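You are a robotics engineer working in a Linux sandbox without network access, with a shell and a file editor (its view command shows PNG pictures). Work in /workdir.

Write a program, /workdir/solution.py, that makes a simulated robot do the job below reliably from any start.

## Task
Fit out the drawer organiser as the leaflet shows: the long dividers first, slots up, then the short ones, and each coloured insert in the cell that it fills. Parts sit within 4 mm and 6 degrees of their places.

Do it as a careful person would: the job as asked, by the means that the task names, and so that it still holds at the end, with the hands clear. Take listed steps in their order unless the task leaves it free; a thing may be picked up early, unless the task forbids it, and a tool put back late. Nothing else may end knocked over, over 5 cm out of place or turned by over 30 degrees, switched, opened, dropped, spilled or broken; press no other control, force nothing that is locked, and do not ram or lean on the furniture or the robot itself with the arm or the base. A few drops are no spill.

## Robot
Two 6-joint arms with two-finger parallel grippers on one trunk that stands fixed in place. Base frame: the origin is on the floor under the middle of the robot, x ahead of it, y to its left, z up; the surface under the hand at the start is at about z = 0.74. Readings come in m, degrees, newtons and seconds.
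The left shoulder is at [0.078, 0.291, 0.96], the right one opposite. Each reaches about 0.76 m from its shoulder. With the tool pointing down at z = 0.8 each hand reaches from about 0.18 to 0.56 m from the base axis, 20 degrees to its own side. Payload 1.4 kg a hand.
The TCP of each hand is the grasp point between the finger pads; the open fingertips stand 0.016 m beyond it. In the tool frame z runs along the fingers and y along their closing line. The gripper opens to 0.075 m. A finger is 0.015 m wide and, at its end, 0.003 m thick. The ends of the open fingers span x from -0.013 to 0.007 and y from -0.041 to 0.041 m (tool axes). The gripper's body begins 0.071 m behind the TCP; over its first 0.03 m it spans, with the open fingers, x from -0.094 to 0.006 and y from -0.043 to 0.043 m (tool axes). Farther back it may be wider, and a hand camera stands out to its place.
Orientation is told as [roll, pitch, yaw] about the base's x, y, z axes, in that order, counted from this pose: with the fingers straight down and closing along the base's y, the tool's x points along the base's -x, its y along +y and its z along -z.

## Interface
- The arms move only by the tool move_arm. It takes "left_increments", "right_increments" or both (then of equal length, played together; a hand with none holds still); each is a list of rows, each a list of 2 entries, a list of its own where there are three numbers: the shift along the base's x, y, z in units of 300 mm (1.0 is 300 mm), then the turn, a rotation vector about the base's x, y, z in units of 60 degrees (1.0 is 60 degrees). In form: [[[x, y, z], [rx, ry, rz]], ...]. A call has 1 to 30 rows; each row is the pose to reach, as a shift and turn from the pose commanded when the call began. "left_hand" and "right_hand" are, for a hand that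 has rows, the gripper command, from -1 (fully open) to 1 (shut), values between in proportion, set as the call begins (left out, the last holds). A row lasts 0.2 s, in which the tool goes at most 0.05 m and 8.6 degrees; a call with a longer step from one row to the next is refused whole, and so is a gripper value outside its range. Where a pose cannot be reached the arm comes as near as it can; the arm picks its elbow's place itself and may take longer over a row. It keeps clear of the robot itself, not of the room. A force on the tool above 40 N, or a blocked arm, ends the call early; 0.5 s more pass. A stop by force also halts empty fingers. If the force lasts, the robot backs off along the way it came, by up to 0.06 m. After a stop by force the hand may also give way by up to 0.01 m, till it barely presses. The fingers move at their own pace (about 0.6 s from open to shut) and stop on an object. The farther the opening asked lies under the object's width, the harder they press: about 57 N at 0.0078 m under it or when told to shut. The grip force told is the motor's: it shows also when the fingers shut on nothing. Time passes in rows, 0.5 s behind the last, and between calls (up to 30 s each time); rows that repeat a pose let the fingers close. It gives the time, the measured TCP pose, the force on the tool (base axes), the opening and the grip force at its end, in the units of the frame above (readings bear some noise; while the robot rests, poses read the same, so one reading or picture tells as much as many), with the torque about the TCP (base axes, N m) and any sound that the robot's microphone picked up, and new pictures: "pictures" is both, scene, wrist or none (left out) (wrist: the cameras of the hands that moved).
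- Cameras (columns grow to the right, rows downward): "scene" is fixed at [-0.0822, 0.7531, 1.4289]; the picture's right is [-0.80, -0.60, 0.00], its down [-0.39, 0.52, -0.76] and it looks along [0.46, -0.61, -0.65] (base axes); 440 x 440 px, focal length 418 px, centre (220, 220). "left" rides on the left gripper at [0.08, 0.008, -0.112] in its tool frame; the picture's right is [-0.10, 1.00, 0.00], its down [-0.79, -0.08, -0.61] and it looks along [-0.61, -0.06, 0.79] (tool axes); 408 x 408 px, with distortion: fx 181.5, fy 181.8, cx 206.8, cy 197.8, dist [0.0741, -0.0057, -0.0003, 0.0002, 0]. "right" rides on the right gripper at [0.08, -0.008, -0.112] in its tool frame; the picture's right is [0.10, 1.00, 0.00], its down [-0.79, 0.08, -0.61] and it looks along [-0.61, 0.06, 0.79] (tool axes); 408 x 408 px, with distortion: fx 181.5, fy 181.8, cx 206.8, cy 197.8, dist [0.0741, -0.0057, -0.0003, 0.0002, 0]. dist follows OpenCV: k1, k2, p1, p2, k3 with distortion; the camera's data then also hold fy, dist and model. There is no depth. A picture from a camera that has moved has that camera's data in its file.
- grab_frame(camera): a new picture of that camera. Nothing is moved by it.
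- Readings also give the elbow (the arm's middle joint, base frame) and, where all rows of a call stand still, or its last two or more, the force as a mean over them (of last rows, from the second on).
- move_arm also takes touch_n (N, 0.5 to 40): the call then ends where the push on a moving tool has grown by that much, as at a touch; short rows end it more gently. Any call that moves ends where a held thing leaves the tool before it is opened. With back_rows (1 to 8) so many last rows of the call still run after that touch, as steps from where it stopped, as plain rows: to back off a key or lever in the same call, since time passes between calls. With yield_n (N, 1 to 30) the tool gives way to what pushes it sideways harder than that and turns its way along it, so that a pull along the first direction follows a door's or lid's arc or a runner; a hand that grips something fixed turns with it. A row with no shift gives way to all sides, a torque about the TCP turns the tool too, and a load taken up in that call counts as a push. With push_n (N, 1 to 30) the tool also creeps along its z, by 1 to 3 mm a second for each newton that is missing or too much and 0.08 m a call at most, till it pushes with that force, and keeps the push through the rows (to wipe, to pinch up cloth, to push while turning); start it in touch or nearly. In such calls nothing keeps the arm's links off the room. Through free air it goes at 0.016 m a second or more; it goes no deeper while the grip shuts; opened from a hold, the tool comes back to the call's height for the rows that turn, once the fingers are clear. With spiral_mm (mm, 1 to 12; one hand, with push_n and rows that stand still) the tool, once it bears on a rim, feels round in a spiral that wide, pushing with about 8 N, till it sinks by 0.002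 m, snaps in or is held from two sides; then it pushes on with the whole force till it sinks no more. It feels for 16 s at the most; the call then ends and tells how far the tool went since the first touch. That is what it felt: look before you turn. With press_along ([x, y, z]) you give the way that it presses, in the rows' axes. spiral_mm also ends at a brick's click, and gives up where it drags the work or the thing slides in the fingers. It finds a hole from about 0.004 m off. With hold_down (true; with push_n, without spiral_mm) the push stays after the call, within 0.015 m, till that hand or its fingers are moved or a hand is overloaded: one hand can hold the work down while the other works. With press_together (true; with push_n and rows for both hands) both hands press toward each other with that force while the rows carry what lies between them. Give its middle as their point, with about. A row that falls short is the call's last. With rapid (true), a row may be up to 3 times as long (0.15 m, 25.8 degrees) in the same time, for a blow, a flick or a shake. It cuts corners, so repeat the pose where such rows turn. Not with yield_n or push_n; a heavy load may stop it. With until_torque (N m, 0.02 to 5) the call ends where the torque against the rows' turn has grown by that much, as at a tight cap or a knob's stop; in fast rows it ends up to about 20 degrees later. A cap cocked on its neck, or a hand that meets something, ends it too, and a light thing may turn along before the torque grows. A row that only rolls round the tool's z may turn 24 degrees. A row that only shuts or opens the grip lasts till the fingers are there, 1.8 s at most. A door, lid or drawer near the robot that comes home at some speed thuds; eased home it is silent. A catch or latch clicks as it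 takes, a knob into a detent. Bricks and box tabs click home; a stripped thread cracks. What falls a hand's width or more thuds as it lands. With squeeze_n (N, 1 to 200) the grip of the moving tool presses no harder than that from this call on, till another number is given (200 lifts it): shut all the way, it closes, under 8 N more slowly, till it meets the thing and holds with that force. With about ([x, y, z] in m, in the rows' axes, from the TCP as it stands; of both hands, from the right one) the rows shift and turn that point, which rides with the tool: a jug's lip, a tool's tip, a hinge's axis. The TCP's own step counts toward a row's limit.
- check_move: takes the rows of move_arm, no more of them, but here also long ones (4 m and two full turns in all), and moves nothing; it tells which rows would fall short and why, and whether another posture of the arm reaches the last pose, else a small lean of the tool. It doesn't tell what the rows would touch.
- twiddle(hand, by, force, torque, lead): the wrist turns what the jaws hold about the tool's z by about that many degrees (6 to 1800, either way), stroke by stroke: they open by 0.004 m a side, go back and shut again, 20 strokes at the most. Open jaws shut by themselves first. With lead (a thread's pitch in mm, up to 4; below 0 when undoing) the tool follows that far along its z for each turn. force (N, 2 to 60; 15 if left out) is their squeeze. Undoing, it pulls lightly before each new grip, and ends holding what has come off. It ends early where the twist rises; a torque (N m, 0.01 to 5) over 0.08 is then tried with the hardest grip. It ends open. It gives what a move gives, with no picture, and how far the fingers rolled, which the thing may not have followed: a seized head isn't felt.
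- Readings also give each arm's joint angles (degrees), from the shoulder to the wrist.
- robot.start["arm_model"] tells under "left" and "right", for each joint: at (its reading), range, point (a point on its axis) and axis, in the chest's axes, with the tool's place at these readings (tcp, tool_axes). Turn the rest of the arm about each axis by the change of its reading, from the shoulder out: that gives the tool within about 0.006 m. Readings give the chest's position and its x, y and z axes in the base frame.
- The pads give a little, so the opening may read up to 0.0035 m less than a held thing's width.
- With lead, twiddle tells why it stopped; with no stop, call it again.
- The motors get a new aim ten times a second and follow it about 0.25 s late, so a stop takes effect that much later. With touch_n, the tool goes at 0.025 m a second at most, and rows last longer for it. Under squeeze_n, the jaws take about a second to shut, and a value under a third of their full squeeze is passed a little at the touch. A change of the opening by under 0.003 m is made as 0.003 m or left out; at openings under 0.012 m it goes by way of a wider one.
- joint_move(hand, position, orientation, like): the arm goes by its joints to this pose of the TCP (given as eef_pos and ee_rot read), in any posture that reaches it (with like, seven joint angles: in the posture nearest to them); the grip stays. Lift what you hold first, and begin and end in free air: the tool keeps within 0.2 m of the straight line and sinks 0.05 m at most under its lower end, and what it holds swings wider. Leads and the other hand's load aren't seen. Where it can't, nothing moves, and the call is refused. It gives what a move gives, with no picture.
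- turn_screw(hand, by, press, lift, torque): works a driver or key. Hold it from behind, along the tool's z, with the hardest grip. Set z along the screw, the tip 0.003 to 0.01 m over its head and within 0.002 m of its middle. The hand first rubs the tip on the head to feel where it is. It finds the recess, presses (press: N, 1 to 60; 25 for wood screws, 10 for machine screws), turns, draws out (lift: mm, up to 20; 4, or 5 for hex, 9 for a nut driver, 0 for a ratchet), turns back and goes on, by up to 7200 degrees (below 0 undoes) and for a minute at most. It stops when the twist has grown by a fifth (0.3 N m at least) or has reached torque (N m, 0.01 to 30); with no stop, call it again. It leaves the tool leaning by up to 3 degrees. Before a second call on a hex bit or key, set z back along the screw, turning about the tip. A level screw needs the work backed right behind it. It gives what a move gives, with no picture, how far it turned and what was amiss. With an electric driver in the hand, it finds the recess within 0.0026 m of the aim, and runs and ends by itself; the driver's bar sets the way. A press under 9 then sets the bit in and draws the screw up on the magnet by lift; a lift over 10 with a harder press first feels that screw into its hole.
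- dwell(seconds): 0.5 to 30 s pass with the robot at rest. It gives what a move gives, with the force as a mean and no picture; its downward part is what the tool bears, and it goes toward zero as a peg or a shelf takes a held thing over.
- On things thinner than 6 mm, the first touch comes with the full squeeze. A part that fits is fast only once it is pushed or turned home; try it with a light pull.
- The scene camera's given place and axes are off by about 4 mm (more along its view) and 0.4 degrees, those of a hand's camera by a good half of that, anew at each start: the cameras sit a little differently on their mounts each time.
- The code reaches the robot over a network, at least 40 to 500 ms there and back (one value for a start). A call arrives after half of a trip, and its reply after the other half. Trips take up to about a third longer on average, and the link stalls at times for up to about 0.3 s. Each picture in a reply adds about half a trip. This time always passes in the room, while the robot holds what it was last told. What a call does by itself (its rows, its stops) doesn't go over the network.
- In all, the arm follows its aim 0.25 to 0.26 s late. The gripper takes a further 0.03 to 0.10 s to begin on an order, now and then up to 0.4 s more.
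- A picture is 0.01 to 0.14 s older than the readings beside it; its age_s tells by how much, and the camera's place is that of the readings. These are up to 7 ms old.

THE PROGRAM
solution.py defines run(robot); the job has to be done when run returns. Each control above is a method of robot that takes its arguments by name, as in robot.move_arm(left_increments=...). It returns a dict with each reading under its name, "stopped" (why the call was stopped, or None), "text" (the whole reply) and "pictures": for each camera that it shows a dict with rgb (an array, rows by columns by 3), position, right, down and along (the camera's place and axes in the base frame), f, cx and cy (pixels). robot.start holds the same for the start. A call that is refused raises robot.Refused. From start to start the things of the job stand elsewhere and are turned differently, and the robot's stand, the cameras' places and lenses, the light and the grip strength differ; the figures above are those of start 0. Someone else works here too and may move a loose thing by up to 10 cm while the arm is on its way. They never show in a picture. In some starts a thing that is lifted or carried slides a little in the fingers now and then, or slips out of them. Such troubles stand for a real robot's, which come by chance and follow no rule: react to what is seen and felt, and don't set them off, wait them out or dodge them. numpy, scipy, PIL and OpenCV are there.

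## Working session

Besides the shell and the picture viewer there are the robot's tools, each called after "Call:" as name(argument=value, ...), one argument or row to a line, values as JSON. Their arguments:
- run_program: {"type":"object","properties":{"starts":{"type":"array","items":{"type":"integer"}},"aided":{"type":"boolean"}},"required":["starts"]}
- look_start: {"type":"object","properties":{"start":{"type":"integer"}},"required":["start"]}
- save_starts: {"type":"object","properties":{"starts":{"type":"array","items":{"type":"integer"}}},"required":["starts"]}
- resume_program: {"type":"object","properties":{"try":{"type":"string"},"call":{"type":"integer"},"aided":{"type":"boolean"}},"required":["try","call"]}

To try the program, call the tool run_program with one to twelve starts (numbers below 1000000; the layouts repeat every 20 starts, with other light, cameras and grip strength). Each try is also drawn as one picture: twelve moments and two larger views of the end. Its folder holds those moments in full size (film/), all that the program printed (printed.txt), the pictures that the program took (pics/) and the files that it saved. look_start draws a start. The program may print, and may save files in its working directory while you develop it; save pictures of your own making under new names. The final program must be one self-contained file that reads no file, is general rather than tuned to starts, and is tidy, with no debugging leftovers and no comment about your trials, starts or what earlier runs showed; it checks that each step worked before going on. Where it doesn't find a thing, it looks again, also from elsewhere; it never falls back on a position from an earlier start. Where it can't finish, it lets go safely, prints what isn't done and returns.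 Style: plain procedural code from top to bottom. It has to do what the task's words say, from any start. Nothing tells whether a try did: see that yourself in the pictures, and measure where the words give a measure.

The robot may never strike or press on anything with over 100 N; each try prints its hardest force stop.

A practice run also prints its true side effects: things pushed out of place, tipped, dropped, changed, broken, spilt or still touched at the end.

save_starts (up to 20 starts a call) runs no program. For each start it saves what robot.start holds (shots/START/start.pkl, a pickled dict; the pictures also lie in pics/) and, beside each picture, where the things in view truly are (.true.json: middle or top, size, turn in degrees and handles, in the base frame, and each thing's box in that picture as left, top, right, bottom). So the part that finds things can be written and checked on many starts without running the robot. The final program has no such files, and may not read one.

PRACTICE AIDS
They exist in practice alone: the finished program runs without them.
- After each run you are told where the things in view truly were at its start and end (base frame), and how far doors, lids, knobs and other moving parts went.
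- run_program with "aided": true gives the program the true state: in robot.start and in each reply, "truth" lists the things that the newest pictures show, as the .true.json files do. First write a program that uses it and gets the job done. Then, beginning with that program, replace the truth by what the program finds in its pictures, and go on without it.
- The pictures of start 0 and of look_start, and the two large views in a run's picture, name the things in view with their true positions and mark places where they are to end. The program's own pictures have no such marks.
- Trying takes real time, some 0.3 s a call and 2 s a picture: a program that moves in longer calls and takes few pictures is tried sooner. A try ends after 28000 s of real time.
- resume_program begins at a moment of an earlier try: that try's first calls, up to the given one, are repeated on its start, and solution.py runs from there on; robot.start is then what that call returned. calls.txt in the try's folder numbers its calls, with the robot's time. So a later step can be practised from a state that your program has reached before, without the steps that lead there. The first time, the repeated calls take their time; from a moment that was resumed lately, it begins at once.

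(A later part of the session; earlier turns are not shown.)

```bash
cd /workdir && cat src/gg_hunt.py src/h_plan.py
```

```text
# ---------------------------------------------------------------- finding a part that has fallen

CUBE_TURNS = from_twist(np.c_[np.zeros((24, 3)), Rotation.create_group("O").as_rotvec()])
SLANTS = np.arange(8) * np.pi / 8


def clues(w, view, part):
    """Pixel by pixel: the distance to what is known, the part's colour, and edges of each slant that nothing explains."""
    lens, size = view.lens, view.free.shape
    pixels = np.dstack(np.meshgrid(np.arange(size[1]), np.arange(size[0]))).reshape(-1, 1, 2) + 0.5
    matrix = np.array([[lens["f"], 0, lens["cx"]], [0, lens["fy"], lens["cy"]], [0, 0, 1]])
    rays = np.c_[cv2.undistortPoints(pixels, matrix, np.array(lens["dist"]))[:, 0], np.ones(len(pixels))]
    rays /= length(rays)[:, None]
    known = [(thing, invert(view.camera) @ pose_of(w, thing)) for thing in w.things if is_found(thing)]
    depth = nearest_hit([(pose, thing.shape) for thing, pose in known], rays).reshape(size)
    shaded = hidden(2 * rays, carry(invert(view.camera), view.other_arm[0]), view.other_arm[1]).reshape(size)
    colour = view.colours[part.shape.colour]
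    credit = 1 if part.name in INSERTS else 0.3 * np.isinf(depth)

    explained = np.zeros((len(SLANTS), *size), np.uint8)
    for thing, pose in known:
        edges = visible_edges(w, view, [thing], pose)
        for pixel, normal in zip(project(lens, carry(pose, edges.points)), edges.normals):
            ends = np.round(pixel + np.outer((-3, 3), normal[::-1] * [1, -1])).astype(int).tolist()
            for layer in np.flatnonzero(np.abs(np.cos(SLANTS) * normal[0] + np.sin(SLANTS) * normal[1]) > 0.9):
                cv2.line(explained[layer], *ends, 1, 3)
    slopes = [cv2.Sobel(view.rgb, -1, *order) / (4 * (view.rgb.mean(2, keepdims=True) + 40)) for order in ((1, 0), (0, 1))]
    lines = []
    for slant, old in zip(SLANTS, explained):
        across, along = (length(np.cos(a) * slopes[0] + np.sin(a) * slopes[1]) for a in (slant, slant + np.pi / 2))
        strength = np.maximum(across - 2 * along, 0) ** 2
        lines.append(strength / (strength + 0.08 ** 2) * (1 - old) * cv2.dilate(colour, np.ones((5, 5))) * view.free)
    return SimpleNamespace(view=view, depth=np.where(shaded | (view.free < 1), 0, depth),
                           colour=credit * colour - (1 - colour), lines=np.array(lines, np.float32))


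def likeness(sights, part, poses, blur):
    """How well the outline of the part's box at each pose suits the clues, give or take this many pixels."""
    box = corners(part) - 0.001 * np.sign(corners(part))
    sides = [(a, b - a) for a in box for b in box if np.count_nonzero(b - a) == 1 and (b - a).sum() > 0.02]
    points, steps = np.concatenate([[(a + t * side, 0.001 * side / length(side))
                                     for t in np.linspace(0.1, 0.9, 1 + round(length(side) / 0.035))]
                                    for a, side in sides]).swapaxes(0, 1).astype(np.float32)
    total = np.zeros(len(poses))
    for clue in sights:
        wide = np.array([cv2.dilate(layer, np.ones((blur + 1, blur + 1))) for layer in clue.lines])
        worth = np.array([cv2.GaussianBlur(layer, (0, 0), blur / 2) - cv2.blur(layer, (41, 41)) for layer in wide])
        worth += 0.5 * cv2.GaussianBlur(clue.colour.astype(np.float32), (0, 0), blur / 2)
        for first in range(0, len(poses), 5000):
            at = (invert(clue.view.camera) @ poses[first:first + 5000]).astype(np.float32)
            seen = carry(at, points)
            pixels = project(clue.view.lens, seen)
            way = project(clue.view.lens, carry(at, points + steps)) - pixels
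            slant = np.round(np.arctan2(way[..., 0], -way[..., 1]) / SLANTS[1]).astype(int) % len(SLANTS)
            x, y = np.moveaxis(np.clip(np.round(pixels), 0, len(clue.depth) - 1).astype(int), -1, 0)
            total[first:first + 5000] += np.where(length(seen) < clue.depth[y, x] + 0.004, worth[slant, y, x], -0.05).mean(1)
    return total


def likely_poses(w, sights, part, centre):
    """Strew poses in which the part might lie, let the best climb, and return a few unlike ones."""
    count, half = 100000, part.shape.bounds[1]
    wobble = w.random.normal(size=(count, 3)) * w.random.choice([0, 0.1, 0.4], (count, 1))
    faces = CUBE_TURNS[np.abs(CUBE_TURNS[:, 2, :3]) @ half < 0.05]
    poses = turn("z", w.random.uniform(-180, 180, count)) @ from_twist(np.c_[0 * wobble, wobble]) @ w.random.choice(faces, count)
    poses[:, :2, 3] = centre[:2] + w.random.normal(size=(count, 2)) * w.random.choice([0.03, 0.06, 0.12], (count, 1))
    poses[:, 2, 3] = TABLE + np.abs(poses[:, 2, :3]) @ half + w.random.choice([0, 0.009, 0.009, 0.025, 0.058], count)
    stride = np.r_[np.maximum(1, half / 0.05), [1 / np.delete(half, axis).max() for axis in range(3)]]
    for blur, keep in ((8, 1500), (4, 300), (2, 60)):
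        scores = likeness(sights, part, poses, blur)
        poses = poses[np.argsort(-scores)[:keep]]
        for _ in range(6):
            draws = w.random.normal(size=(12000 // keep, keep, 6)) * (w.random.random((12000 // keep, keep, 6)) < 0.5)
            tried = np.concatenate([poses[None], poses @ from_twist(0.0008 * blur * stride * draws)])
            scores = likeness(sights, part, tried.reshape(-1, 4, 4), blur).reshape(-1, keep)
            poses = tried[scores.argmax(0), range(keep)]
    chosen = []
    for pose in poses[np.argsort(-scores.max(0))]:
        box = carry(pose, corners(part))
        if all(length(box[:, None] - carry(other, corners(part))).min(1).max() > 0.012 for other in chosen):
            chosen.append(pose)
    return chosen[:4]


def fit_views(w, views, part, pose):
    """Lay a part's edges on several pictures in turn; returns the merit, the number of good views and the pose."""
    for doubt in (doubt_about(spread(4, 5 * 0.03 / np.maximum(0.03, part.shape.bounds[1, [1, 0, 0]]))), doubt_about(spread(1, 1))):
        merit, good = 0, 0
        for view in views:
            put(w, part, pose, 0)
            match = match_edges(w, view, [part], invert(view.camera) @ pose, doubt + doubt_about(spread(0.7, 0.2)))
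            if match:
                merit, good = merit + match.merit, good + (match.quality > 0.45)
            if match and match.quality > 0.35:
                pose, doubt = view.camera @ match.pose, np.linalg.inv(np.linalg.inv(doubt) + 0.3 * match.information)
    put(w, part, None, 0)
    return merit, good, pose


def pin_down(w, sights, part, centre):
    """The pose of a part that lies anyhow near this place, or None."""
    half, solids = part.shape.bounds[1], w.furniture[:1] + things_about(w)
    alike = CUBE_TURNS[np.abs(np.abs(CUBE_TURNS[:, :3, :3]) @ half - half).max(1) < 0.006]
    fits = [fit_views(w, [clue.view for clue in sights], part, pose @ way)
            for pose in likely_poses(w, sights, part, centre) for way in alike]
    fits = [(merit, pose) for merit, good, pose in fits if good >= 2 and box_gap(part_balls(part, pose), solids) > -0.005]
    return max(fits, key=lambda fit: fit[0])[1] if fits else None


def hunt(w, part):
    """Look for a lost part around its last place, then farther and farther from it."""
    for reach in (0, 0.04, 0.1, 0.15, 0.2):
        centre, sights = np.r_[part.last[:2, 3] + w.random.normal(0, reach, 2), TABLE + 0.03], []
        near = near_hand(shift(*centre))
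        for hand in (near, near, near, OTHER[near]):
            put(w, part, shift(*centre) @ turn("z", heading(part.last)), 0)
            try:
                view = go_and_see(w, hand, [part], nearest=0.24)
            finally:
                put(w, part, None, 0)
            if view:
                for thing in (w.case, w.rack):
                    keep_track(w, view, thing)
                sights.append(clues(w, view, part))
        pose = pin_down(w, sights, part, centre) if len(sights) > 1 else None
        if pose is not None:
            put(w, part, pose, doubt_about(spread(2, 2 * 0.03 / np.maximum(0.03, part.shape.bounds[1, [1, 0, 0]]))))
            part.votes = 0
            return
    raise Trouble(f"the {part.name} part cannot be found")


# ---------------------------------------------------------------- choosing grips

BACK_OFF = shift(z=-0.045)
LIFT = shift(z=0.078)
TILTS = (-48, -40, -32, -24, -14, 0, 14, 26)
SPARE = 0.02
HANDOVER_COST = 4
REGRIP_COST = 14
PULLS = np.array([0, 0.03, 0.045, 0.06, 0.08, 0.1])


def widths(part, grips):
    """How far the jaws stand apart in these grips: across the whole part, or across one wall."""
    closing = grips[..., :3, 1]
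    wall = INSERT["wall"] if part.name in INSERTS else CASE["outer"][0] - CASE["inner"][0]
    central = np.abs((grips[..., :3, 3] * closing).sum(-1)) < 0.012
    return np.where(central, 2 * part.shape.bounds[1][np.abs(closing).argmax(-1)], wall / 1000)


def open_for(part, grips, spare=SPARE):
    return np.minimum(widths(part, grips) + spare, 0.075)


def grips_at(part, spots, tilts):
    """Tool poses that come down each spot's z and close along its y, as far as the hand stays off the part."""
    grips = np.array([spot @ turn("z", flip) @ turn("y", tilt) @ DOWN for spot in spots for flip in (0, 180) for tilt in tilts])
    return grips[box_gap(hand_balls(grips, open_for(part, grips)), [(np.eye(4), part.shape.hull)]) > -0.001]


def stations(part, top_only):
    """Places along a divider, away from its ends and its slots."""
    slots = SHORT_PLACES if part.name == "long" else () if top_only else LONG_PLACES
    return [along / 1000 for along in range(-150, 151, 15)
            if abs(along) < DIVIDER[part.name] - 15 and all(abs(along - slot) > 12 for slot in slots)]


def usual_grips(part):
    """Tool poses in a part's frame that pinch its top edge."""
    if part.name in INSERTS:
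        half = np.array(INSERTS[part.name][0]) / 1000 - INSERT["wall"] / 2000
        spots = [turn("z", 90 * wall) @ shift(along * (half[wall % 2] - 0.014), half[1 - wall % 2], INSERT["height"] / 1000 - 0.002)
                 for wall in range(4) for along in (-1, -0.5, 0, 0.5, 1)]
    elif part.name == "case":
        half = np.add(CASE["outer"], CASE["inner"]) / 2000
        spots = [turn("z", 90 * wall) @ shift(along / 1000, half[1 - wall % 2], CASE["top"] / 1000 - 0.008)
                 for wall in range(4) for along in range(-75, 76, 15)]
    else:
        spots = [shift(along, 0, DIVIDER["height"] / 1000 - 0.016) for along in stations(part, True)]
    grips = grips_at(part, spots, TILTS)
    on_the_way = grips @ shift(z=-np.arange(0, 0.04, 0.005))[:, None]
    openings = np.broadcast_to(np.maximum(open_for(part, grips), READY), on_the_way.shape[:2])
    return grips[box_gap(hand_balls(on_the_way, openings), [(np.eye(4), part.shape.hull)]).min(0) > 0.0052]


def odd_grips(part):
    """Grips for a part that has fallen: an insert's body, a divider's very edge, or both edges of one that lies flat."""
    half = part.shape.bounds[1]
    if part.name in INSERTS:
        spots = [turn("z", wall) @ turn("y", around) @ shift(z=out) for wall, across in ((0, half[1]), (90, half[0]))
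                 for around in range(0, 360, 45) for out in (0.005, 0.022) if across < 0.034]
        return grips_at(part, spots, (-15, 0, 15))
    spots = [shift(along) @ turn("x", around) @ shift(z=out) for along in stations(part, False)
             for around, out in ((0, half[2]), (180, half[2]), (180, half[2] - 0.014), (90, 0.014), (-90, 0.014))]
    return grips_at(part, spots, (-30, -15, 0, 15))


def grip_cost(grips):
    """Grips near the middle and without much lean are the surest."""
    return (grips[..., 0, 3] ** 2 + grips[..., 1, 3] ** 2) / 0.075 ** 2 + (lean(grips @ DOWN) / 45) ** 2


def effort(w, hand, poses, solids, openings, least=0.0):
    """A cost for having the tool at each pose; endless where it can't be there."""
    q, cost = motors(w, hand, poses), np.full(poses.shape[:-2], np.inf)
    reached = room_in_joints(q) > 2
    q, openings = q[reached], np.broadcast_to(openings, reached.shape)[reached]
    gap = np.minimum(arm_gap(arm_balls(w, hand, q, openings), solids), arm_gap(arm_balls(w, hand, q, openings, truly=False), TRUNK))
    near = np.where(gap > least - 0.003, 6 * np.exp(np.minimum(least - gap, 0.003) / 0.002), np.inf)
    shunned = np.exp(-(length(q[:, None] - w.arms[hand].shunned) / 12) ** 2).sum(1)
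    cost[reached] = 3 * np.exp((6 - ease(hand, q, w.mean[w.arms[hand].slot])) / 4) + near + 8 * shunned
    return cost


def pick_costs(w, hand, part, grips):
    poses, solids = pose_of(w, part) @ grips, surroundings(w, but=[part])
    costs = [np.max([effort(w, hand, at, solids, open_for(part, grips, spare)) for at in (poses @ BACK_OFF, poses, LIFT @ poses)], 0)
             for spare in (SPARE, SPARE / 2)]
    return np.minimum(costs[0], costs[1] + 3)


def place_costs(w, hand, part, grips, goal):
    poses = shift(z=0.005 * (part.name in INSERTS)) @ pose_of(w, w.case) @ goal @ grips
    solids, openings = surroundings(w, but=[part]), open_for(part, grips, 0.012)
    return np.max([effort(w, hand, at, solids, openings) for at in (LIFT @ poses, poses, poses @ BACK_OFF)], 0) + grip_cost(grips)


def meeting_places(w):
    """Poses in front of the robot at which a part may change hands: some about upright, the others anyhow."""
    def draw(low, high):
        return w.random.uniform(low, high, 200)
    upright = (shift(draw(0.3, 0.46), draw(-0.1, 0.1), draw(0.88, 0.95)) @ turn("z", draw(-180, 180))
               @ turn("y", draw(-1, 1) ** 3 * 30) @ turn("x", draw(-1, 1) ** 3 * 30))
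    anyhow = (shift(draw(0.34, 0.5), draw(-0.1, 0.1), draw(0.88, 1.0)) @ turn("z", draw(-180, 180))
              @ turn("y", draw(-1, 1) ** 3 * 90) @ turn("x", draw(-180, 180)))
    return np.concatenate([upright, anyhow])


def hold_costs(w, hand, part, places, grips):
    solids = w.furniture + [(shift(z=0.08), np.array([TABLE_TOP]))]
    poses, openings = places[:, None] @ grips, open_for(part, grips)
    cost = np.maximum(*(effort(w, hand, at, solids, openings, least=0.013) for at in (poses, poses @ BACK_OFF)))
    cost += (lean(places)[:, None] / 120) ** 2
    return np.where(box_gap(part_balls(part, places), solids)[:, None] > 0.015, cost, np.inf).astype(np.float32)


def pair_costs(part, first, second):
    """A cost for two hands to hold one part at once, and to come and go."""
    def gaps(a, b):
        others = hand_balls(b, open_for(part, second))
        return np.array([ball_gap(hand_balls(grip, opening), others) for grip, opening in zip(a, open_for(part, first))])
    gap = np.min([gaps(first, second), gaps(first @ BACK_OFF, second), gaps(first, second @ BACK_OFF)], 0)
    return np.where(gap > 0.008, 2 * np.exp((0.008 - gap) / 0.008), np.inf).astype(np.float32)


def handover_table(w, part):
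    if part.name not in w.tables:
        grips, places = usual_grips(part), meeting_places(w)
        w.tables[part.name] = SimpleNamespace(grips=grips, places=places, pairs=pair_costs(part, grips, grips),
                                              hold={hand: hold_costs(w, hand, part, places, grips) for hand in HANDS})
    return w.tables[part.name]


def plan_route(w, part, goal):
    """The least costs to bring a part to a goal with up to two handovers: for each hand and grip, and on taking it over."""
    table = handover_table(w, part)
    direct = {hand: place_costs(w, hand, part, table.grips, goal) for hand in HANDS}
    costs = direct
    for _ in range(2):
        takers = {hand: (table.hold[hand] + costs[hand] + 0.3 * grip_cost(table.grips) + HANDOVER_COST).astype(np.float32)
                  for hand in HANDS}
        costs = {hand: np.min([direct[hand]] + [hold + (table.pairs + taker).min(1) for hold, taker
                                                in zip(table.hold[hand], takers[OTHER[hand]]) if taker.min() < 50], 0)
                 for hand in HANDS}
    return SimpleNamespace(goal=goal, costs=costs, takers=takers)


def handover_costs(w, hand, part, grips, route):
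    """For each of these grips, each meeting place and each grip of the other hand, the cost from there on."""
    table = handover_table(w, part)
    return (hold_costs(w, hand, part, table.places, grips).T[:, :, None] + pair_costs(part, grips, table.grips)[:, None]
            + route.takers[OTHER[hand]])


def free_spots(w, part, count):
    """Upright poses with room all round, on the stretch of the table that is known to be there."""
    x, y = w.random.uniform(np.maximum(w.area[0] + 0.02, (0.24, -0.55)), np.minimum(w.area[1] - 0.02, 0.55), (count, 2)).T
    spots = shift(x, y, TABLE - part.shape.bounds[0, 2]) @ turn("z", w.random.uniform(-180, 180, count))
    return spots[box_gap(part_balls(part, spots), surroundings(w, but=[part])[1:]) > 0.012]


def spot_costs(w, hand, part, grips, spots):
    """A cost for each grip to set the part down at each spot."""
    poses, solids = spots @ grips[:, None], surroundings(w, but=[part])
    return np.max([effort(w, hand, at, solids, open_for(part, grips)[:, None]) for at in (LIFT @ poses, poses, poses @ BACK_OFF)], 0)


def plan_pick(w, part, route):
    """The cost, the hand and the grip for the best way to take a part up; an insert may be set down on its way."""
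    ways, grips, regrip = [], handover_table(w, part).grips, part.name in INSERTS
    for hand in HANDS:
        onward = np.minimum(route.costs[hand], REGRIP_COST + 2 * grip_cost(grips) if regrip else np.inf)
        costs = pick_costs(w, hand, part, grips) + 0.5 * grip_cost(grips) + onward
        ways.append((costs.min(), hand, grips[costs.argmin()]))
    for hand in HANDS if lean(pose_of(w, part)) > 25 or min(way[0] for way in ways) > 30 else ():
        grips = odd_grips(part)
        costs = pick_costs(w, hand, part, grips) + (grips[:, 0, 3] / 0.05) ** 2 + 4
        grips, costs = grips[np.argsort(costs)[:40]], np.sort(costs)[:40]
        onward = [place_costs(w, hand, part, grips, route.goal), handover_costs(w, hand, part, grips, route).min((1, 2))]
        if regrip:
            onward.append(REGRIP_COST + spot_costs(w, hand, part, grips, free_spots(w, part, 600)).min(1, initial=np.inf))
        costs += np.min(onward, 0)
        ways.append((costs.min(), hand, grips[costs.argmin()]))
    return min(ways, key=lambda way: way[0])


def plan_spot(w, part, route=None):
    """Where to set a held part down, if need be so that it can be taken from there along a route."""
    spots, grips = free_spots(w, part, 10000), handover_table(w, part).grips
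    costs = spot_costs(w, part.parent, part, invert(within(w, part, part.parent))[None], spots)[0]
    spots, costs = spots[costs < 40][:1500], costs[costs < 40][:1500]
    costs += length(spots[:, :3, 3] - pose_of(w, part)[:3, 3]) / 0.5
    if route and len(spots):
        best = {hand: np.argsort(route.costs[hand])[:16] for hand in HANDS}
        onward = [spot_costs(w, hand, part, grips[best[hand]], spots) + route.costs[hand][best[hand], None] for hand in HANDS]
        costs += np.minimum(np.min(onward, (0, 1)), 100)
    return spots[costs.argmin()] if len(spots) else None


def plan_onward(w, part, route):
    """For a held part: the cost from here on, and the place and the other hand's grip if it should change hands."""
    table, giver, taker = handover_table(w, part), part.parent, OTHER[part.parent]
    held = invert(within(w, part, giver))
    direct, costs = place_costs(w, giver, part, held[None], route.goal)[0], handover_costs(w, giver, part, held[None], route)[0]
    for index in np.argsort(costs, axis=None)[:1500]:
        place, taken = np.unravel_index(index, costs.shape)
        if not costs[place, taken] < direct:
            break
        both = table.places[place] @ np.array([[held, table.grips[taken]]] * 3)
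        both[1, 0], both[2, 1] = both[1, 0] @ BACK_OFF, both[2, 1] @ BACK_OFF
        if arms_gap(w, giver, motors(w, giver, both[:, 0]), open_for(part, held), motors(w, taker, both[:, 1]), READY).min() > 0.008:
            return costs[place, taken], (table.places[place], table.grips[taken])
    return direct, None


def plan_drag(w, step):
    """The cost, the hand and the grip for the best way to drag the case by this much."""
    grips, before = usual_grips(w.case), pose_of(w, w.case)
    after, riders = shift(*step) @ before, [w.case] + children(w, w.case)
    off_line = length(np.cross(grips[:, :3, 3] * [1, 1, 0] @ before[:3, :3].T, step / length(step)))
    solids = surroundings(w, but=riders) + [(after @ within(w, part, w.case), part.shape.hull) for part in riders[1:]]
    costs = np.array([pick_costs(w, hand, w.case, grips) + (off_line / 0.03) ** 2 + (lean(grips @ DOWN) / 30) ** 2
                      + sum(effort(w, hand, at, solids, READY) for at in (after @ grips, after @ grips @ BACK_OFF)) for hand in HANDS])
    costs[[bool(children(w, hand)) for hand in HANDS]] = np.inf
    hand, grip = np.unravel_index(costs.argmin(), costs.shape)
    return costs.min(), HANDS[hand], grips[grip]


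def plan_pull(w, seats):
    """How far the case should come toward the robot for the hands to reach these seats with ease."""
    home, others, totals = w.case.pose, things_about(w, but=[w.case] + children(w, w.case)), []
    parts = [w.kinds[seat.kind][0] for seat in seats]
    picks = {(part.name, hand): np.minimum(pick_costs(w, hand, part, handover_table(w, part).grips) - 1, REGRIP_COST)
             for part in parts for hand in HANDS if part.name in INSERTS and not is_held(part)}
    for pull in PULLS[PULLS <= max(0, min(0.13 - length(w.dragged), pose_of(w, w.case)[0, 3] - w.area[0, 0] - 0.06))]:
        w.case.pose = shift(-pull) @ home
        if pull and (min(totals) < 2 or box_gap(part_balls(w.case, pose_of(w, w.case)), others) < 0.005):
            break
        costs = [min((picks.get((part.name, hand), 0) + place_costs(w, hand, part, handover_table(w, part).grips, goal)).min()
                     for hand in HANDS for goal in seat.goals) for part, seat in zip(parts, seats)]
        totals.append(np.clip(costs, 2, 100).sum() - 2 * len(seats) + (2 + 20 * pull) * (pull > 0))
    w.case.pose = home
    return np.array([-PULLS[np.argmin(totals)], 0, 0])
```

```bash
cd /workdir && cat src/i_work.py; cat dev_common.py dev_run.py dbg.py
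```

```text
# ---------------------------------------------------------------- handling the parts

DEPTH = (CASE["top"] - CASE["floor"]) / 1000
WIGGLE = np.array([(0, 0), (1, 0), (0.7, 0.7), (0, 1), (-0.7, 0.7), (-1, 0), (-0.7, -0.7), (0, -1), (0.7, -0.7), (0, 0)])


def lose(w, part):
    forget(w, part)
    raise Trouble(f"the {part.name} part is not where it should be")


def grips_it(w, hand, part):
    width = widths(part, invert(within(w, part, hand)))
    return max(0.4 * width, width - 0.006) < w.arms[hand].opening < width + 0.003


def check_hold(w, part):
    if not grips_it(w, part.parent, part):
        lose(w, part)


def study(w, view, part, suspect=False):
    """Learn from the things that stand still, then see whether the part is where it should be."""
    view.shows = {thing.name: keep_track(w, view, thing, but=part) for thing in (w.case, w.rack) if thing is not part}
    return keep_track(w, view, part, suspect=suspect or is_held(part) and part.parent != view.hand)


def take(w, hand, part, grip):
    """Shut a hand on a part."""
    solids = surroundings(w, but=[part])
    spare = next((spare for spare in (SPARE, 0.75 * SPARE)
                  if box_gap(hand_balls(pose_of(w, part) @ grip, open_for(part, grip, spare)), solids) > 0), SPARE / 2)
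    set_jaws(w, hand, max(open_for(part, grip, spare), spare + 0.006))
    for _ in range(4):
        aim = pose_of(w, part) @ grip
        travel(w, hand, motors(w, hand, aim @ BACK_OFF))
        view = snap(w, hand)
        if not study(w, view, part, suspect=True) and not is_held(part):
            lose(w, part)
        if part.name in INSERTS and part.votes < 10:
            check_direction(w, view, part)
        if tip_miss(pose_of(w, part) @ grip, aim) > 0.03:
            raise Trouble(f"the {part.name} part has moved")
        if tip_miss(pose_of(w, part) @ grip, aim) < 0.005:
            break
    aim = pose_of(w, part) @ grip
    settle(w, hand, aim @ shift(z=-0.032), 0.2 * spare, tries=4)
    for tolerance in (0.0035, 0.005, 0.006):
        settle(w, hand, pose_of(w, part) @ grip, 0.002, tries=3)
        study(w, snap(w, hand), part)
        if tip_miss(pose_of(w, part) @ grip, aim) > 0.015:
            shun(w, hand, w.arms[hand].q)
            raise Trouble(f"the {part.name} part has moved")
        if tip_miss(pose_of(w, hand), pose_of(w, part) @ grip) < tolerance:
            break
    else:
        shun(w, hand, w.arms[hand].q)
        raise Trouble(f"the {hand} hand does not get to the {part.name} part")
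    set_jaws(w, hand, 0, squeeze=20 if part.name in INSERTS and widths(part, grip) > 0.01 else 200)
    if not grips_it(w, hand, part):
        shun(w, hand, w.arms[hand].q)
        raise Trouble(f"the {hand} hand missed the {part.name} part")


def now_held(w, hand, part, grip):
    """The pads have turned the part flat between them; along them it is where it was seen."""
    slid = to_twist(invert(grip) @ invert(within(w, part, hand))) * [1, 0, 1, 0, 1, 0]
    grip = grip @ from_twist(slid)
    put(w, part, invert(grip), doubt_about(spread([1.5, 0.8, 1.5], [0.7, 1, 0.7]), grip), hand)


def let_go(w, hand, spare=SPARE):
    relax(w, hand)
    set_jaws(w, hand, max(w.arms[hand].opening, 0.005) + spare)
    w.arms[hand].leads = LEADS.copy()
    back = BACK_OFF[2, 3] * (2 if w.arms[hand].opening > 0.045 else 1)
    ways = np.array([pose_of(w, hand) @ shift(z=back), shift(z=-back) @ pose_of(w, hand)])
    glide(w, hand, ways[np.argmin(effort(w, hand, ways, TRUNK, READY) + [0, 20])])


def pick(w, hand, part, grip):
    take(w, hand, part, grip)
    if part.origin is None:
        part.origin = pose_of(w, part)
    above = LIFT @ pose_of(w, hand)
    now_held(w, hand, part, grip)
    glide(w, hand, above)
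    check_hold(w, part)
    study(w, snap(w, hand), part)


def inspect(w, part, keep_off=()):
    """The other hand looks at a held part from the side."""
    for _ in range(3):
        view = go_and_see(w, OTHER[part.parent], [part, w.case] if len(keep_off) else [part], keep_off)
        check_hold(w, part)
        if view and study(w, view, part):
            if part.name not in INSERTS:
                check_direction(w, view, part)
            return True
        if view:
            loosen(w, part, 2 * leeway(w, part))
    return False


def hand_over(w, part, place, grip):
    giver, taker = part.parent, OTHER[part.parent]
    travel(w, giver, motors(w, giver, place @ invert(within(w, part, giver))))
    inspect(w, part)
    study(w, snap(w, giver), part)
    take(w, taker, part, grip)
    now_held(w, taker, part, grip)
    let_go(w, giver)
    check_hold(w, part)


def cocked(part, corner, degrees, inset):
    """The pose that tips a part onto one of its lower corners, this far in from where that corner belongs."""
    foot, (x, y) = shift(*corners(part)[corner]), CORNERS[corner]
    return shift(-x * inset, -y * inset) @ foot @ turn("y", x * degrees) @ turn("x", -y * degrees) @ invert(foot)


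def lower(w, part, goal):
    """Set a held part into its seat: a divider straight down, an insert with one corner first."""
    hand, feet, insert = part.parent, corners(part)[:4], part.name in INSERTS
    bottom, near_enough, tolerance = (0.002, 0.008, 0.003) if insert else (-0.002, 0.003, np.array([0.0022, 0.0018]))
    eyes, tried = [hand], np.zeros(4)

    def tool(height, tip=np.eye(4)):
        return shift(z=height) @ pose_of(w, w.case) @ goal @ tip @ invert(within(w, part, hand))

    def offsets(tip=np.eye(4)):
        return carry(invert(goal) @ within(w, part, w.case), feet) - carry(tip, feet)

    def look():
        check_hold(w, part)
        views = [snap(w, eye) for eye in eyes]
        for view in views:
            study(w, view, part)
        if not any(view.shows["case"] for view in views):
            lose(w, w.case)

    def best_corner():
        ways = [(corner, degrees) for corner in range(4) for degrees in (8, 5, 0)]
        poses = np.array([tool(DEPTH, cocked(part, corner, degrees, 0)) for corner, degrees in ways])
        costs = effort(w, hand, poses, surroundings(w, but=[part]), READY) + [tried[corner] + (8 - degrees) / 3 for corner, degrees in ways]
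        corner, degrees = ways[costs.argmin()]
        tried[corner] += 0.5
        return [cocked(part, corner, *shape) for shape in ((degrees, degrees / 3000), (degrees, -degrees / 3500), (0, -degrees / 4000))]

    def lined_up(tip, slack):
        for heights in ((0.021, 0.014), (0.009, 0.004)):
            for height in heights:
                nudge(w, hand, tool(DEPTH + height, tip))
            look()
        return (np.abs(offsets(tip)[:, :2]) < tolerance + slack).all()

    def goes_in(tips):
        glide(w, hand, shift(z=DEPTH - (0.0045 if insert else 0.01) - offsets(tips[0])[:, 2].mean()) @ pose_of(w, hand), pace=0.1)
        if insert:
            glide(w, hand, tool(DEPTH - 0.0045, tips[1]), tool(DEPTH - 0.014, tips[2]), pace=0.1)
        look()
        for push, radius in () if insert else ((0.009, 0.003), (0.016, 0.004)):
            if offsets()[:, 2].max() > DEPTH - 0.005:
                glide(w, hand, *shift(*radius * WIGGLE.T) @ tool(DEPTH - push), pace=0.05)
                look()
        if offsets()[:, 2].max() > DEPTH - 0.003:
            return False
        for extra in (0, 0.006, 0.014):
            glide(w, hand, tool(bottom - extra), pace=0.2)
            if offsets()[:, 2].max() < near_enough:
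                break
        look()
        return offsets()[:, 2].max() < near_enough + 0.001

    for attempt in range(6):
        tips = best_corner() if insert else [np.eye(4)]
        postures = motors(w, hand, np.array([tool(LIFT[2, 3], tips[0]), tool(DEPTH, tips[0]), tool(0)]))
        if attempt == 0 or insert:
            travel(w, hand, postures[0])
        if attempt % 2 == 0 or insert:
            eyes = [hand, OTHER[hand]] if inspect(w, part, keep_off=postures[1:]) else [hand]
        if lined_up(tips[0], 0.0002 * attempt) and goes_in(tips):
            break
        lift(w, hand, LIFT[2, 3] - offsets()[:, 2].min(), pace=0.3)
    else:
        shun(w, hand, w.arms[hand].q)
        raise Trouble(f"the {part.name} part does not go in")
    seated = doubt_about(spread(1, 1) if insert else spread([0.6, 0.25, 0.2], [0.4, 0.1, 0.1]))
    put(w, part, goal, seated, w.case)
    loosen(w, w.case, 0.05 * leeway(w, w.case))
    let_go(w, hand, 0.011)
    study(w, snap(w, eyes[-1]), part, suspect=True)
    if offsets()[:, 2].max() < 0.004 and np.abs(offsets()).max() < 0.008:
        put(w, part, goal, seated, w.case)


def set_down(w, part, route=None):
    """Stand a held part on the table."""
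    hand, spot = part.parent, plan_spot(w, part, route)
    if spot is None:
        raise Trouble(f"no room to put the {part.name} part down")
    tool = spot @ invert(within(w, part, hand))
    travel(w, hand, motors(w, hand, LIFT @ tool))
    glide(w, hand, shift(z=-0.004) @ tool, pace=0.2)
    hand_down(w, part, None, 2 * leeway(w, part))
    let_go(w, hand)
    if not study(w, snap(w, hand), part, suspect=True):
        lose(w, part)


def bring(w, part, route):
    """Take a part from where it is to its goal in the case, or to a spot where it can be gripped better."""
    if not is_held(part):
        cost, hand, grip = plan_pick(w, part, route)
        if not np.isfinite(cost):
            lose(w, part)
        pick(w, hand, part, grip)
    if part.name not in INSERTS and part.votes < 5:
        inspect(w, part)
    for _ in range(4):
        cost, handover = plan_onward(w, part, route)
        if cost > (1.5 * REGRIP_COST if part.name in INSERTS else 200):
            break
        if handover is None:
            return lower(w, part, route.goal)
        hand_over(w, part, *handover)
    set_down(w, part, route)


def drag_case(w, step):
    """Pinch a wall of the case and slide it over the table."""
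    cost, hand, grip = plan_drag(w, step)
    if not np.isfinite(cost):
        raise Trouble("no way to take hold of the case")
    travel(w, OTHER[hand], HOME)
    take(w, hand, w.case, grip)
    arm, start, before = w.arms[hand], pose_of(w, hand), pose_of(w, w.case)
    goal, extra = motors(w, hand, shift(*step) @ start), np.zeros(6)
    try:
        for _ in range(8):
            follow(w, hand, [goal + extra], pace=0.2)
            if (start[:3, 3] + step - pose_of(w, hand)[:3, 3]) @ step / length(step) < 0.004:
                break
            extra = np.clip(extra + 0.7 * (goal - arm.q), -7, 7)
    finally:
        gone = (pose_of(w, hand) - start)[:3, 3] * [1, 1, 0]
        w.dragged += gone
        w.case.pose = shift(*gone) @ w.case.pose
        loosen(w, w.case, leeway(w, w.case))
    let_go(w, hand)
    study(w, snap(w, hand), w.case)
    for _ in range(2):
        view = go_and_see(w, hand, [w.case])
        if view:
            study(w, view, w.case)
    w.dragged += (pose_of(w, w.case) - before)[:3, 3] * [1, 1, 0] - gone
    travel(w, hand, HOME)


# ---------------------------------------------------------------- the job

MOST_STEPS = 50


def sits_at(w, part, goal):
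    return (is_found(part) and is_found(w.case) and not is_held(part)
            and np.abs(carry(within(w, part, w.case) - goal, corners(part))).max() < 0.004)


def occupant(w, seat):
    """The part that sits in a seat, or None."""
    return next((part for part in w.kinds[seat.kind] for goal in seat.goals if sits_at(w, part, goal)), None)


def open_seats(w):
    return [seat for seat in w.seats if occupant(w, seat) is None]


def choose(w, seats):
    """The part and the route for the next seat, so that the others of its kind can be filled easily too."""
    loose = [part for part in w.things if any(part.name == seat.kind for seat in seats)
             and not any(part is occupant(w, seat) for seat in w.seats)]
    urgent = [part for part in loose if is_held(part)] or [part for part in loose if part.origin is not None]
    seats = sorted(seats, key=lambda seat: (seat.kind not in [part.name for part in urgent], seat.tries))
    seats = [seat for seat in seats if seat.kind == seats[0].kind]
    parts = [part for part in loose if part.name == seats[0].kind]
    routes = [[plan_route(w, parts[0], goal) for goal in seat.goals] for seat in seats]
    if urgent and is_held(urgent[0]):
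        costs = [[plan_onward(w, urgent[0], route)[0] + 3 * seat.tries for route in ways] for seat, ways in zip(seats, routes)]
        seat, way = np.unravel_index(np.argmin(costs), np.shape(costs))
        return seats[seat], urgent[0], routes[seat][way]
    costs = np.minimum([[[plan_pick(w, part, route)[0] for route in ways] for part in parts] for ways in routes], 200)
    matching = linear_sum_assignment(costs.min(2))[1]
    seat = next((seat for seat, i in enumerate(matching) if parts[i].origin is not None and costs[seat, i].min() < 60), 0)
    return seats[seat], parts[matching[seat]], routes[seat][costs[seat, matching[seat]].argmin()]


def fill_next(w):
    """Fill one seat of the first stage that isn't complete."""
    seats = open_seats(w)
    step = plan_pull(w, seats)
    if step.any() and np.isfinite(plan_drag(w, step)[0]):
        drag_case(w, step)
    seats = [seat for seat in seats if seat.stage == seats[0].stage]
    for part in w.things:
        if is_held(part) and not any(part.name == seat.kind for seat in seats):
            set_down(w, part)
    seat, part, route = choose(w, seats)
    seat.tries += 1
    bring(w, part, route)


def clear_hands(w):
    """Lift what a hand holds out of the way, and take each empty hand home."""
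    for part in w.things:
        if is_held(part) and not grips_it(w, part.parent, part):
            forget(w, part)
    for hand in sorted(HANDS, key=lambda hand: len(children(w, hand))):
        for part in children(w, hand):
            rise = TABLE + 0.085 - carry(pose_of(w, part), corners(part))[:, 2].min()
            if rise > 0:
                lift(w, hand, rise)
        if not children(w, hand):
            if clearance(w, hand, w.arms[hand].q) < 0.015:
                let_go(w, hand, 0.011 * (w.arms[hand].opening < 0.012))
            travel(w, hand, HOME)
            set_jaws(w, hand, READY)
        reset_aim(w, hand)


def take_stock(w):
    """Make sure of the case and the rack, and find again whatever is lost."""
    for thing in (w.case, w.rack):
        if is_found(thing):
            hand = near_hand(pose_of(w, thing))
            view = go_and_see(w, hand, [thing], nearest=0.2) if not children(w, hand) else None
            if view and keep_track(w, view, thing) is False:
                forget(w, thing)
    search(w, HANDS, [w.case, w.rack])
    for part in w.dividers + w.inserts:
        if not is_found(part):
            hunt(w, part)


def leave(w):
    """Put down whatever is still held and take the hands out of the way."""
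    for _ in range(3):
        try:
            clear_hands(w)
            for part in w.things:
                if is_held(part):
                    set_down(w, part)
                    clear_hands(w)
            return
        except (Trouble, w.robot.Refused) as trouble:
            print(trouble)


def run(robot):
    w = new_world(robot)
    upset = True
    for _ in range(MOST_STEPS):
        try:
            if upset:
                clear_hands(w)
                (survey if w.area is None else take_stock)(w)
                upset = False
            elif open_seats(w):
                fill_next(w)
            elif length(w.dragged) > 0.025:
                drag_case(w, -w.dragged)
            else:
                break
        except (Trouble, robot.Refused) as trouble:
            print(trouble)
            upset = True
    leave(w)
    for seat in open_seats(w):
        print(f"not done: a {seat.kind} {'insert' if seat.kind in INSERTS else 'divider'} is not in its place")
    if length(w.dragged) > 0.025:
        print("not done: the case is not back where it stood")


# ---- dev only
import pickle, builtins, time, traceback, os
LOG=open('log.txt','w')
DEV=SimpleNamespace(calls=0,pics=0,t0=time.time(),w=None,truth={},views=[],time=0)
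def say(*a): builtins.print('%3d'%DEV.calls,*a,file=LOG,flush=True)
np.set_printoptions(precision=2,suppress=True,linewidth=200)
def tpose(t,z=None): return shift(*t['centre'][:2],z or t['centre'][2])@turn('z',t['yaw'])
def fmt(t): return '[%s | %s]'%(' '.join('%.1f'%(v*1e3) for v in t[:3]),' '.join('%.2f'%v for v in np.degrees(t[3:])))
def nm(t): return t if isinstance(t,str) or t is None else t.name+(str([d is t for d in DEV.w.dividers].index(True)) if t.name in('long','short') else '')
class Spy:
    def __init__(s,r): s.r=r;s.start=r.start;s.Refused=r.Refused;s.take(r.start)
    def take(s,rep):
        DEV.time=rep.get('time_s',DEV.time)
        T={}
        for t in rep.get('truth') or []: T.setdefault(t['name'],[]).append(t)
        for k,v in T.items():
            o=DEV.truth.get(k)
            if o and len(v)==1 and 'divider' not in k.replace('divider board','') and length(np.subtract(v[0]['centre'],o[0]['centre']))>.008 and not any(t.name in k and (t.origin is not None) for t in DEV.w.inserts): say('MOVED',k,o[0]['centre'],o[0]['yaw'],v[0]['centre'],v[0]['yaw'])
        DEV.truth.update(T);DEV.new=T
    def __getattr__(s,k):
        def f(**a):
            DEV.calls+=1;rep=getattr(s.r,k)(**a);s.take(rep)
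            if k=='check_move' and 'short' not in rep['text']: return rep
            if k not in('grab_frame','check_move'): DEV.reply=rep
            extra=[l for l in rep['text'].split('\n') if not l.split(':')[0].startswith(('left_','right_','time_s','chest','left joints allow','right joints allow'))]
            if k!='grab_frame' and (rep['stopped'] or len(' '.join(extra))>0) and ' '.join(extra)[:25] not in DEV.__dict__.setdefault('boring',set()):
                say('  TEXT',rep['stopped'],' '.join(extra)[:300])
            return rep
        return f
def wrap(name,before=None,after=None):
    f=globals()[name]
    def g(*a,**k):
        if before: before(*a,**k)
        r=f(*a,**k)
        if after: after(r,*a,**k)
        return r
    globals()[name]=g
_nw=new_world
def new_world(robot):
    DEV.w=_nw(Spy(robot));return DEV.w
def freeze(w):
    import copy
    lens={h:w.arms[h].lens for h in HANDS};memo={id(w.robot):None}
    if hasattr(w,'tables'): memo[id(w.tables)]={}
    for t in w.things: memo[id(t.shape)]=None
    for h in HANDS: memo[id(lens[h])]=None
    return copy.deepcopy(w,memo)
def _snap(view,w,hand):
    DEV.pics+=1;say('snap',DEV.pics,hand,'t=%.0f'%DEV.time,'cam',view.camera[:3,3].round(3)*100)
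    os.makedirs('views',exist_ok=True)
    pickle.dump(dict(w=freeze(w),hand=hand,pic=view.lens,truth=DEV.new),open('views/%03d.pkl'%DEV.pics,'wb'))
wrap('snap',after=_snap)
_learn=learn
def learn(w,view,thing,match):
    hand=view.hand;p0=sight(w,hand,thing)[0];_learn(w,view,thing,match)
    say('    learn',nm(thing),'q%.2f n%.0f s%.0f'%(match.quality,match.edges.weights.sum(),match.surprise),fmt(to_twist(invert(p0)@sight(w,hand,thing)[0])))
wrap('recognise',after=lambda r,w,v,t,*a,**k: r is False and say('    NOT SEEN',nm(t)))
wrap('locate',after=lambda r,w,v,t,*a,**k: say('    locate',nm(t),bool(r)))
wrap('check_direction',after=lambda r,w,v,t: say('    votes',nm(t),'%.1f'%t.votes,'%.0f'%heading(pose_of(w,t))))
def report(w):
    names={'case':'bamboo case','rack':'divider board','long':'long divider','short':'short divider',**{c:c+' insert' for c in INSERTS}}
    for t in w.things:
        if not is_found(t): say('MISSING',nm(t));continue
        P=pose_of(w,t);tr=min(DEV.truth.get(names[t.name],[]),key=lambda x:length(P[:3,3]-x['centre']),default=None)
        if tr: say('  true',nm(t),(P[:3,3]-tr['centre'])*1e3,'yaw %.1f'%((heading(P)-tr['yaw']+90)%360-90),'lean %.1f/%s'%(lean(P),tr['tilt']))
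    T=DEV.truth;z=[round(t['centre'][2]*1e3) for k in('long divider','short divider') for t in T.get(k,[])],[round(t['centre'][2]*1e3) for k in INSERTS for t in T.get(k+' insert',[])]
    say('RESULT','OK' if z==([773]*5,[782]*4) and not open_seats(w) else 'CHECK %s open %d'%(z,len(open_seats(w))))
    say('leaflet',DEV.truth.get('leaflet'),DEV.truth.get('bin board'))
    for h in HANDS: say(h,w.mean[w.arms[h].slot][:21]*np.r_[[1]*6,[1e3]*3,1,1,[1e3]*3,[57.3]*3,[1]*4])
    say('real time %.0f cpu %.0f'%(time.time()-DEV.t0,time.process_time()))
def gdesc(g):
    x=-g[:3,0];return '%d,%d,%d/%s%d'%(g[0,3]*1e3,g[1,3]*1e3,g[2,3]*1e3,'%d:'%np.degrees(np.arctan2(x[1],x[0])),-np.degrees(np.arcsin(x[2])))
wrap('take',before=lambda w,h,p,g:say('TAKE',h,nm(p),gdesc(g)),after=lambda r,w,h,p,g:say('  shut',w.arms[h].opening))
wrap('hand_over',before=lambda w,p,pl,g:say('HANDOVER',nm(p),pl[:3,3],'hd %.0f lean %.0f'%(heading(pl),lean(pl))))
wrap('drag_case',before=lambda w,p:say('DRAG',p),after=lambda r,w,p:say('DRAGGED',-w.dragged[0],w.dragged))
wrap('lower',before=lambda w,p,g:say('LOWER',nm(p),p.parent,gdesc(invert(within(w,p,p.parent))),g[:2,3]*1e3) or setattr(DEV,'low',(p,g)),after=lambda r,w,p,g:say('LOWERED',fmt(to_twist(invert(g)@within(w,p,w.case)))) or setattr(DEV,'low',None))
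def _feet(w,tag):
    if getattr(DEV,'low',None) and is_held(DEV.low[0]):
        p,g=DEV.low;h=p.parent;F=corners(p)[:4];m=(carry(invert(g)@within(w,p,w.case),F)-F)*1e3
        say('  feet',tag,'%.1f %.1f %.1f | %.1f %.1f %.1f'%(*m[0],*m[2]),*(('F',DEV.reply[h+'_ft_force'],'lead',(w.arms[h].aim-w.arms[h].q).round(1)) if tag=='move' else ()))
wrap('glide',after=lambda r,w,*a,**k:_feet(w,'move'))
wrap('study',after=lambda r,w,v,p,**k:_feet(w,'seen '+v.hand[0]))
def print(*a):
    if isinstance(a[0],Exception): say('TROUBLE',str(a[0])[:130]);DEV.low=None
    else: say('PRINT',*a)
NAMES={'long':'long divider','short':'short divider',**{c:c+' insert' for c in INSERTS}}
def _found(r,w,p):
    P=pose_of(w,p);t=min(DEV.truth.get(NAMES[p.name],[]),key=lambda x:length(P[:3,3]-x['centre']),default=None)
    say('FOUND',nm(p),P[:3,3].round(3)*1e3,'hd %.0f lean %.0f'%(heading(P),lean(P)),'off %.0f'%(1e3*length(P[:3,3]-t['centre'])),t['yaw'],t['tilt'])
wrap('hunt',before=lambda w,p:say('HUNT',nm(p),p.last[:3,3]*1e3),after=_found)
wrap('set_down',before=lambda w,p,*a:say('SETDOWN',nm(p)))
_run=run
MOST_STEPS=24
def run(robot):
    try:
        _run(robot);w=DEV.w;say('FINAL')
        for h in HANDS:
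            go_and_see(w,h,[w.case],nearest=.2);travel(w,h,HOME)
    except Exception: say(traceback.format_exc(limit=-5))
    report(DEV.w);pickle.dump(freeze(DEV.w),open('world.pkl','wb'))
import core,pickle,cv2,numpy as np,glob,sys,time
from core import *
from mont import mont
np.set_printoptions(precision=3,suppress=True,linewidth=180)
SH={'case':case_shape(),'rack':rack_shape(),'long':divider_shape('long'),'short':divider_shape('short'),**{c:insert_shape(c) for c in INSERTS}}
LENS=pickle.load(open('/workdir/shots/0/start.pkl','rb'))['pictures']
def thaw(w):
    for t in w.things: t.shape=SH[t.name]
    for h in HANDS: w.arms[h].lens=LENS[h]
    return w
def rundir(r): return glob.glob(f'/workdir/runs/{r}*')[0]
def load(run,n):
    d=pickle.load(open(rundir(run)+'/views/%03d.pkl'%n,'rb'));w=thaw(d['w']);w.arms[d['hand']].lens=d['pic'];w.truth=d['truth']
    return w,make_view(w,d['hand'],d['pic'])
def overlay(w,view,things=None,sc=2,mask=False,gamma=.8):
    im=cv2.resize((255*(view.lens['rgb'][...,::-1]/255.)**gamma).astype(np.uint8),None,fx=sc,fy=sc,interpolation=cv2.INTER_CUBIC)
    for t in w.things if things is None else things:
        if not is_found(t): continue
        p=sight(w,view.hand,t)[0];e=visible_edges(w,view,[t],p)
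        for x,y in (project(view.lens,carry(p,e.points))+.5)*sc-.5: cv2.circle(im,(int(round(x)),int(round(y))),1 if sc>2 else 0,(255,255,0),-1)
    if mask:
        f=cv2.resize(view.free,None,fx=sc,fy=sc);im[cv2.Canny((f>.5).astype(np.uint8)*255,50,100)>0]=(255,0,255)
    return im[:int(280*sc)]
def labels(v,sc=2):
    c=v.colours;lab=c['red'][...,None]*[0,0,255]+c['green'][...,None]*[0,200,0]+c['blue'][...,None]*[255,0,0]+c['yellow'][...,None]*[0,255,255]+c['wood'][...,None]*[160,200,230]
    return cv2.resize(np.clip(lab*v.free[...,None],0,255).astype(np.uint8)[:280],None,fx=sc,fy=sc)
def fmt(t): return '[%s | %s]'%(' '.join('%.1f'%(v*1e3) for v in t[:3]),' '.join('%.2f'%v for v in np.degrees(t[3:])))
if __name__=='__main__':
    run,sc=sys.argv[1],float(sys.argv[2]);ims=[]
    for a in sys.argv[3:]:
        w,v=load(run,int(a.rstrip('lr')));im=labels(v,sc) if a[-1]=='l' else overlay(w,v,[] if a[-1]=='r' else None,sc=sc);cv2.putText(im,a+' '+v.hand,(4,16),0,.6,(255,0,255),2);ims.append(im)
    mont(ims,'v/a.png',min(len(ims),int(1700/408/sc)),1)
```

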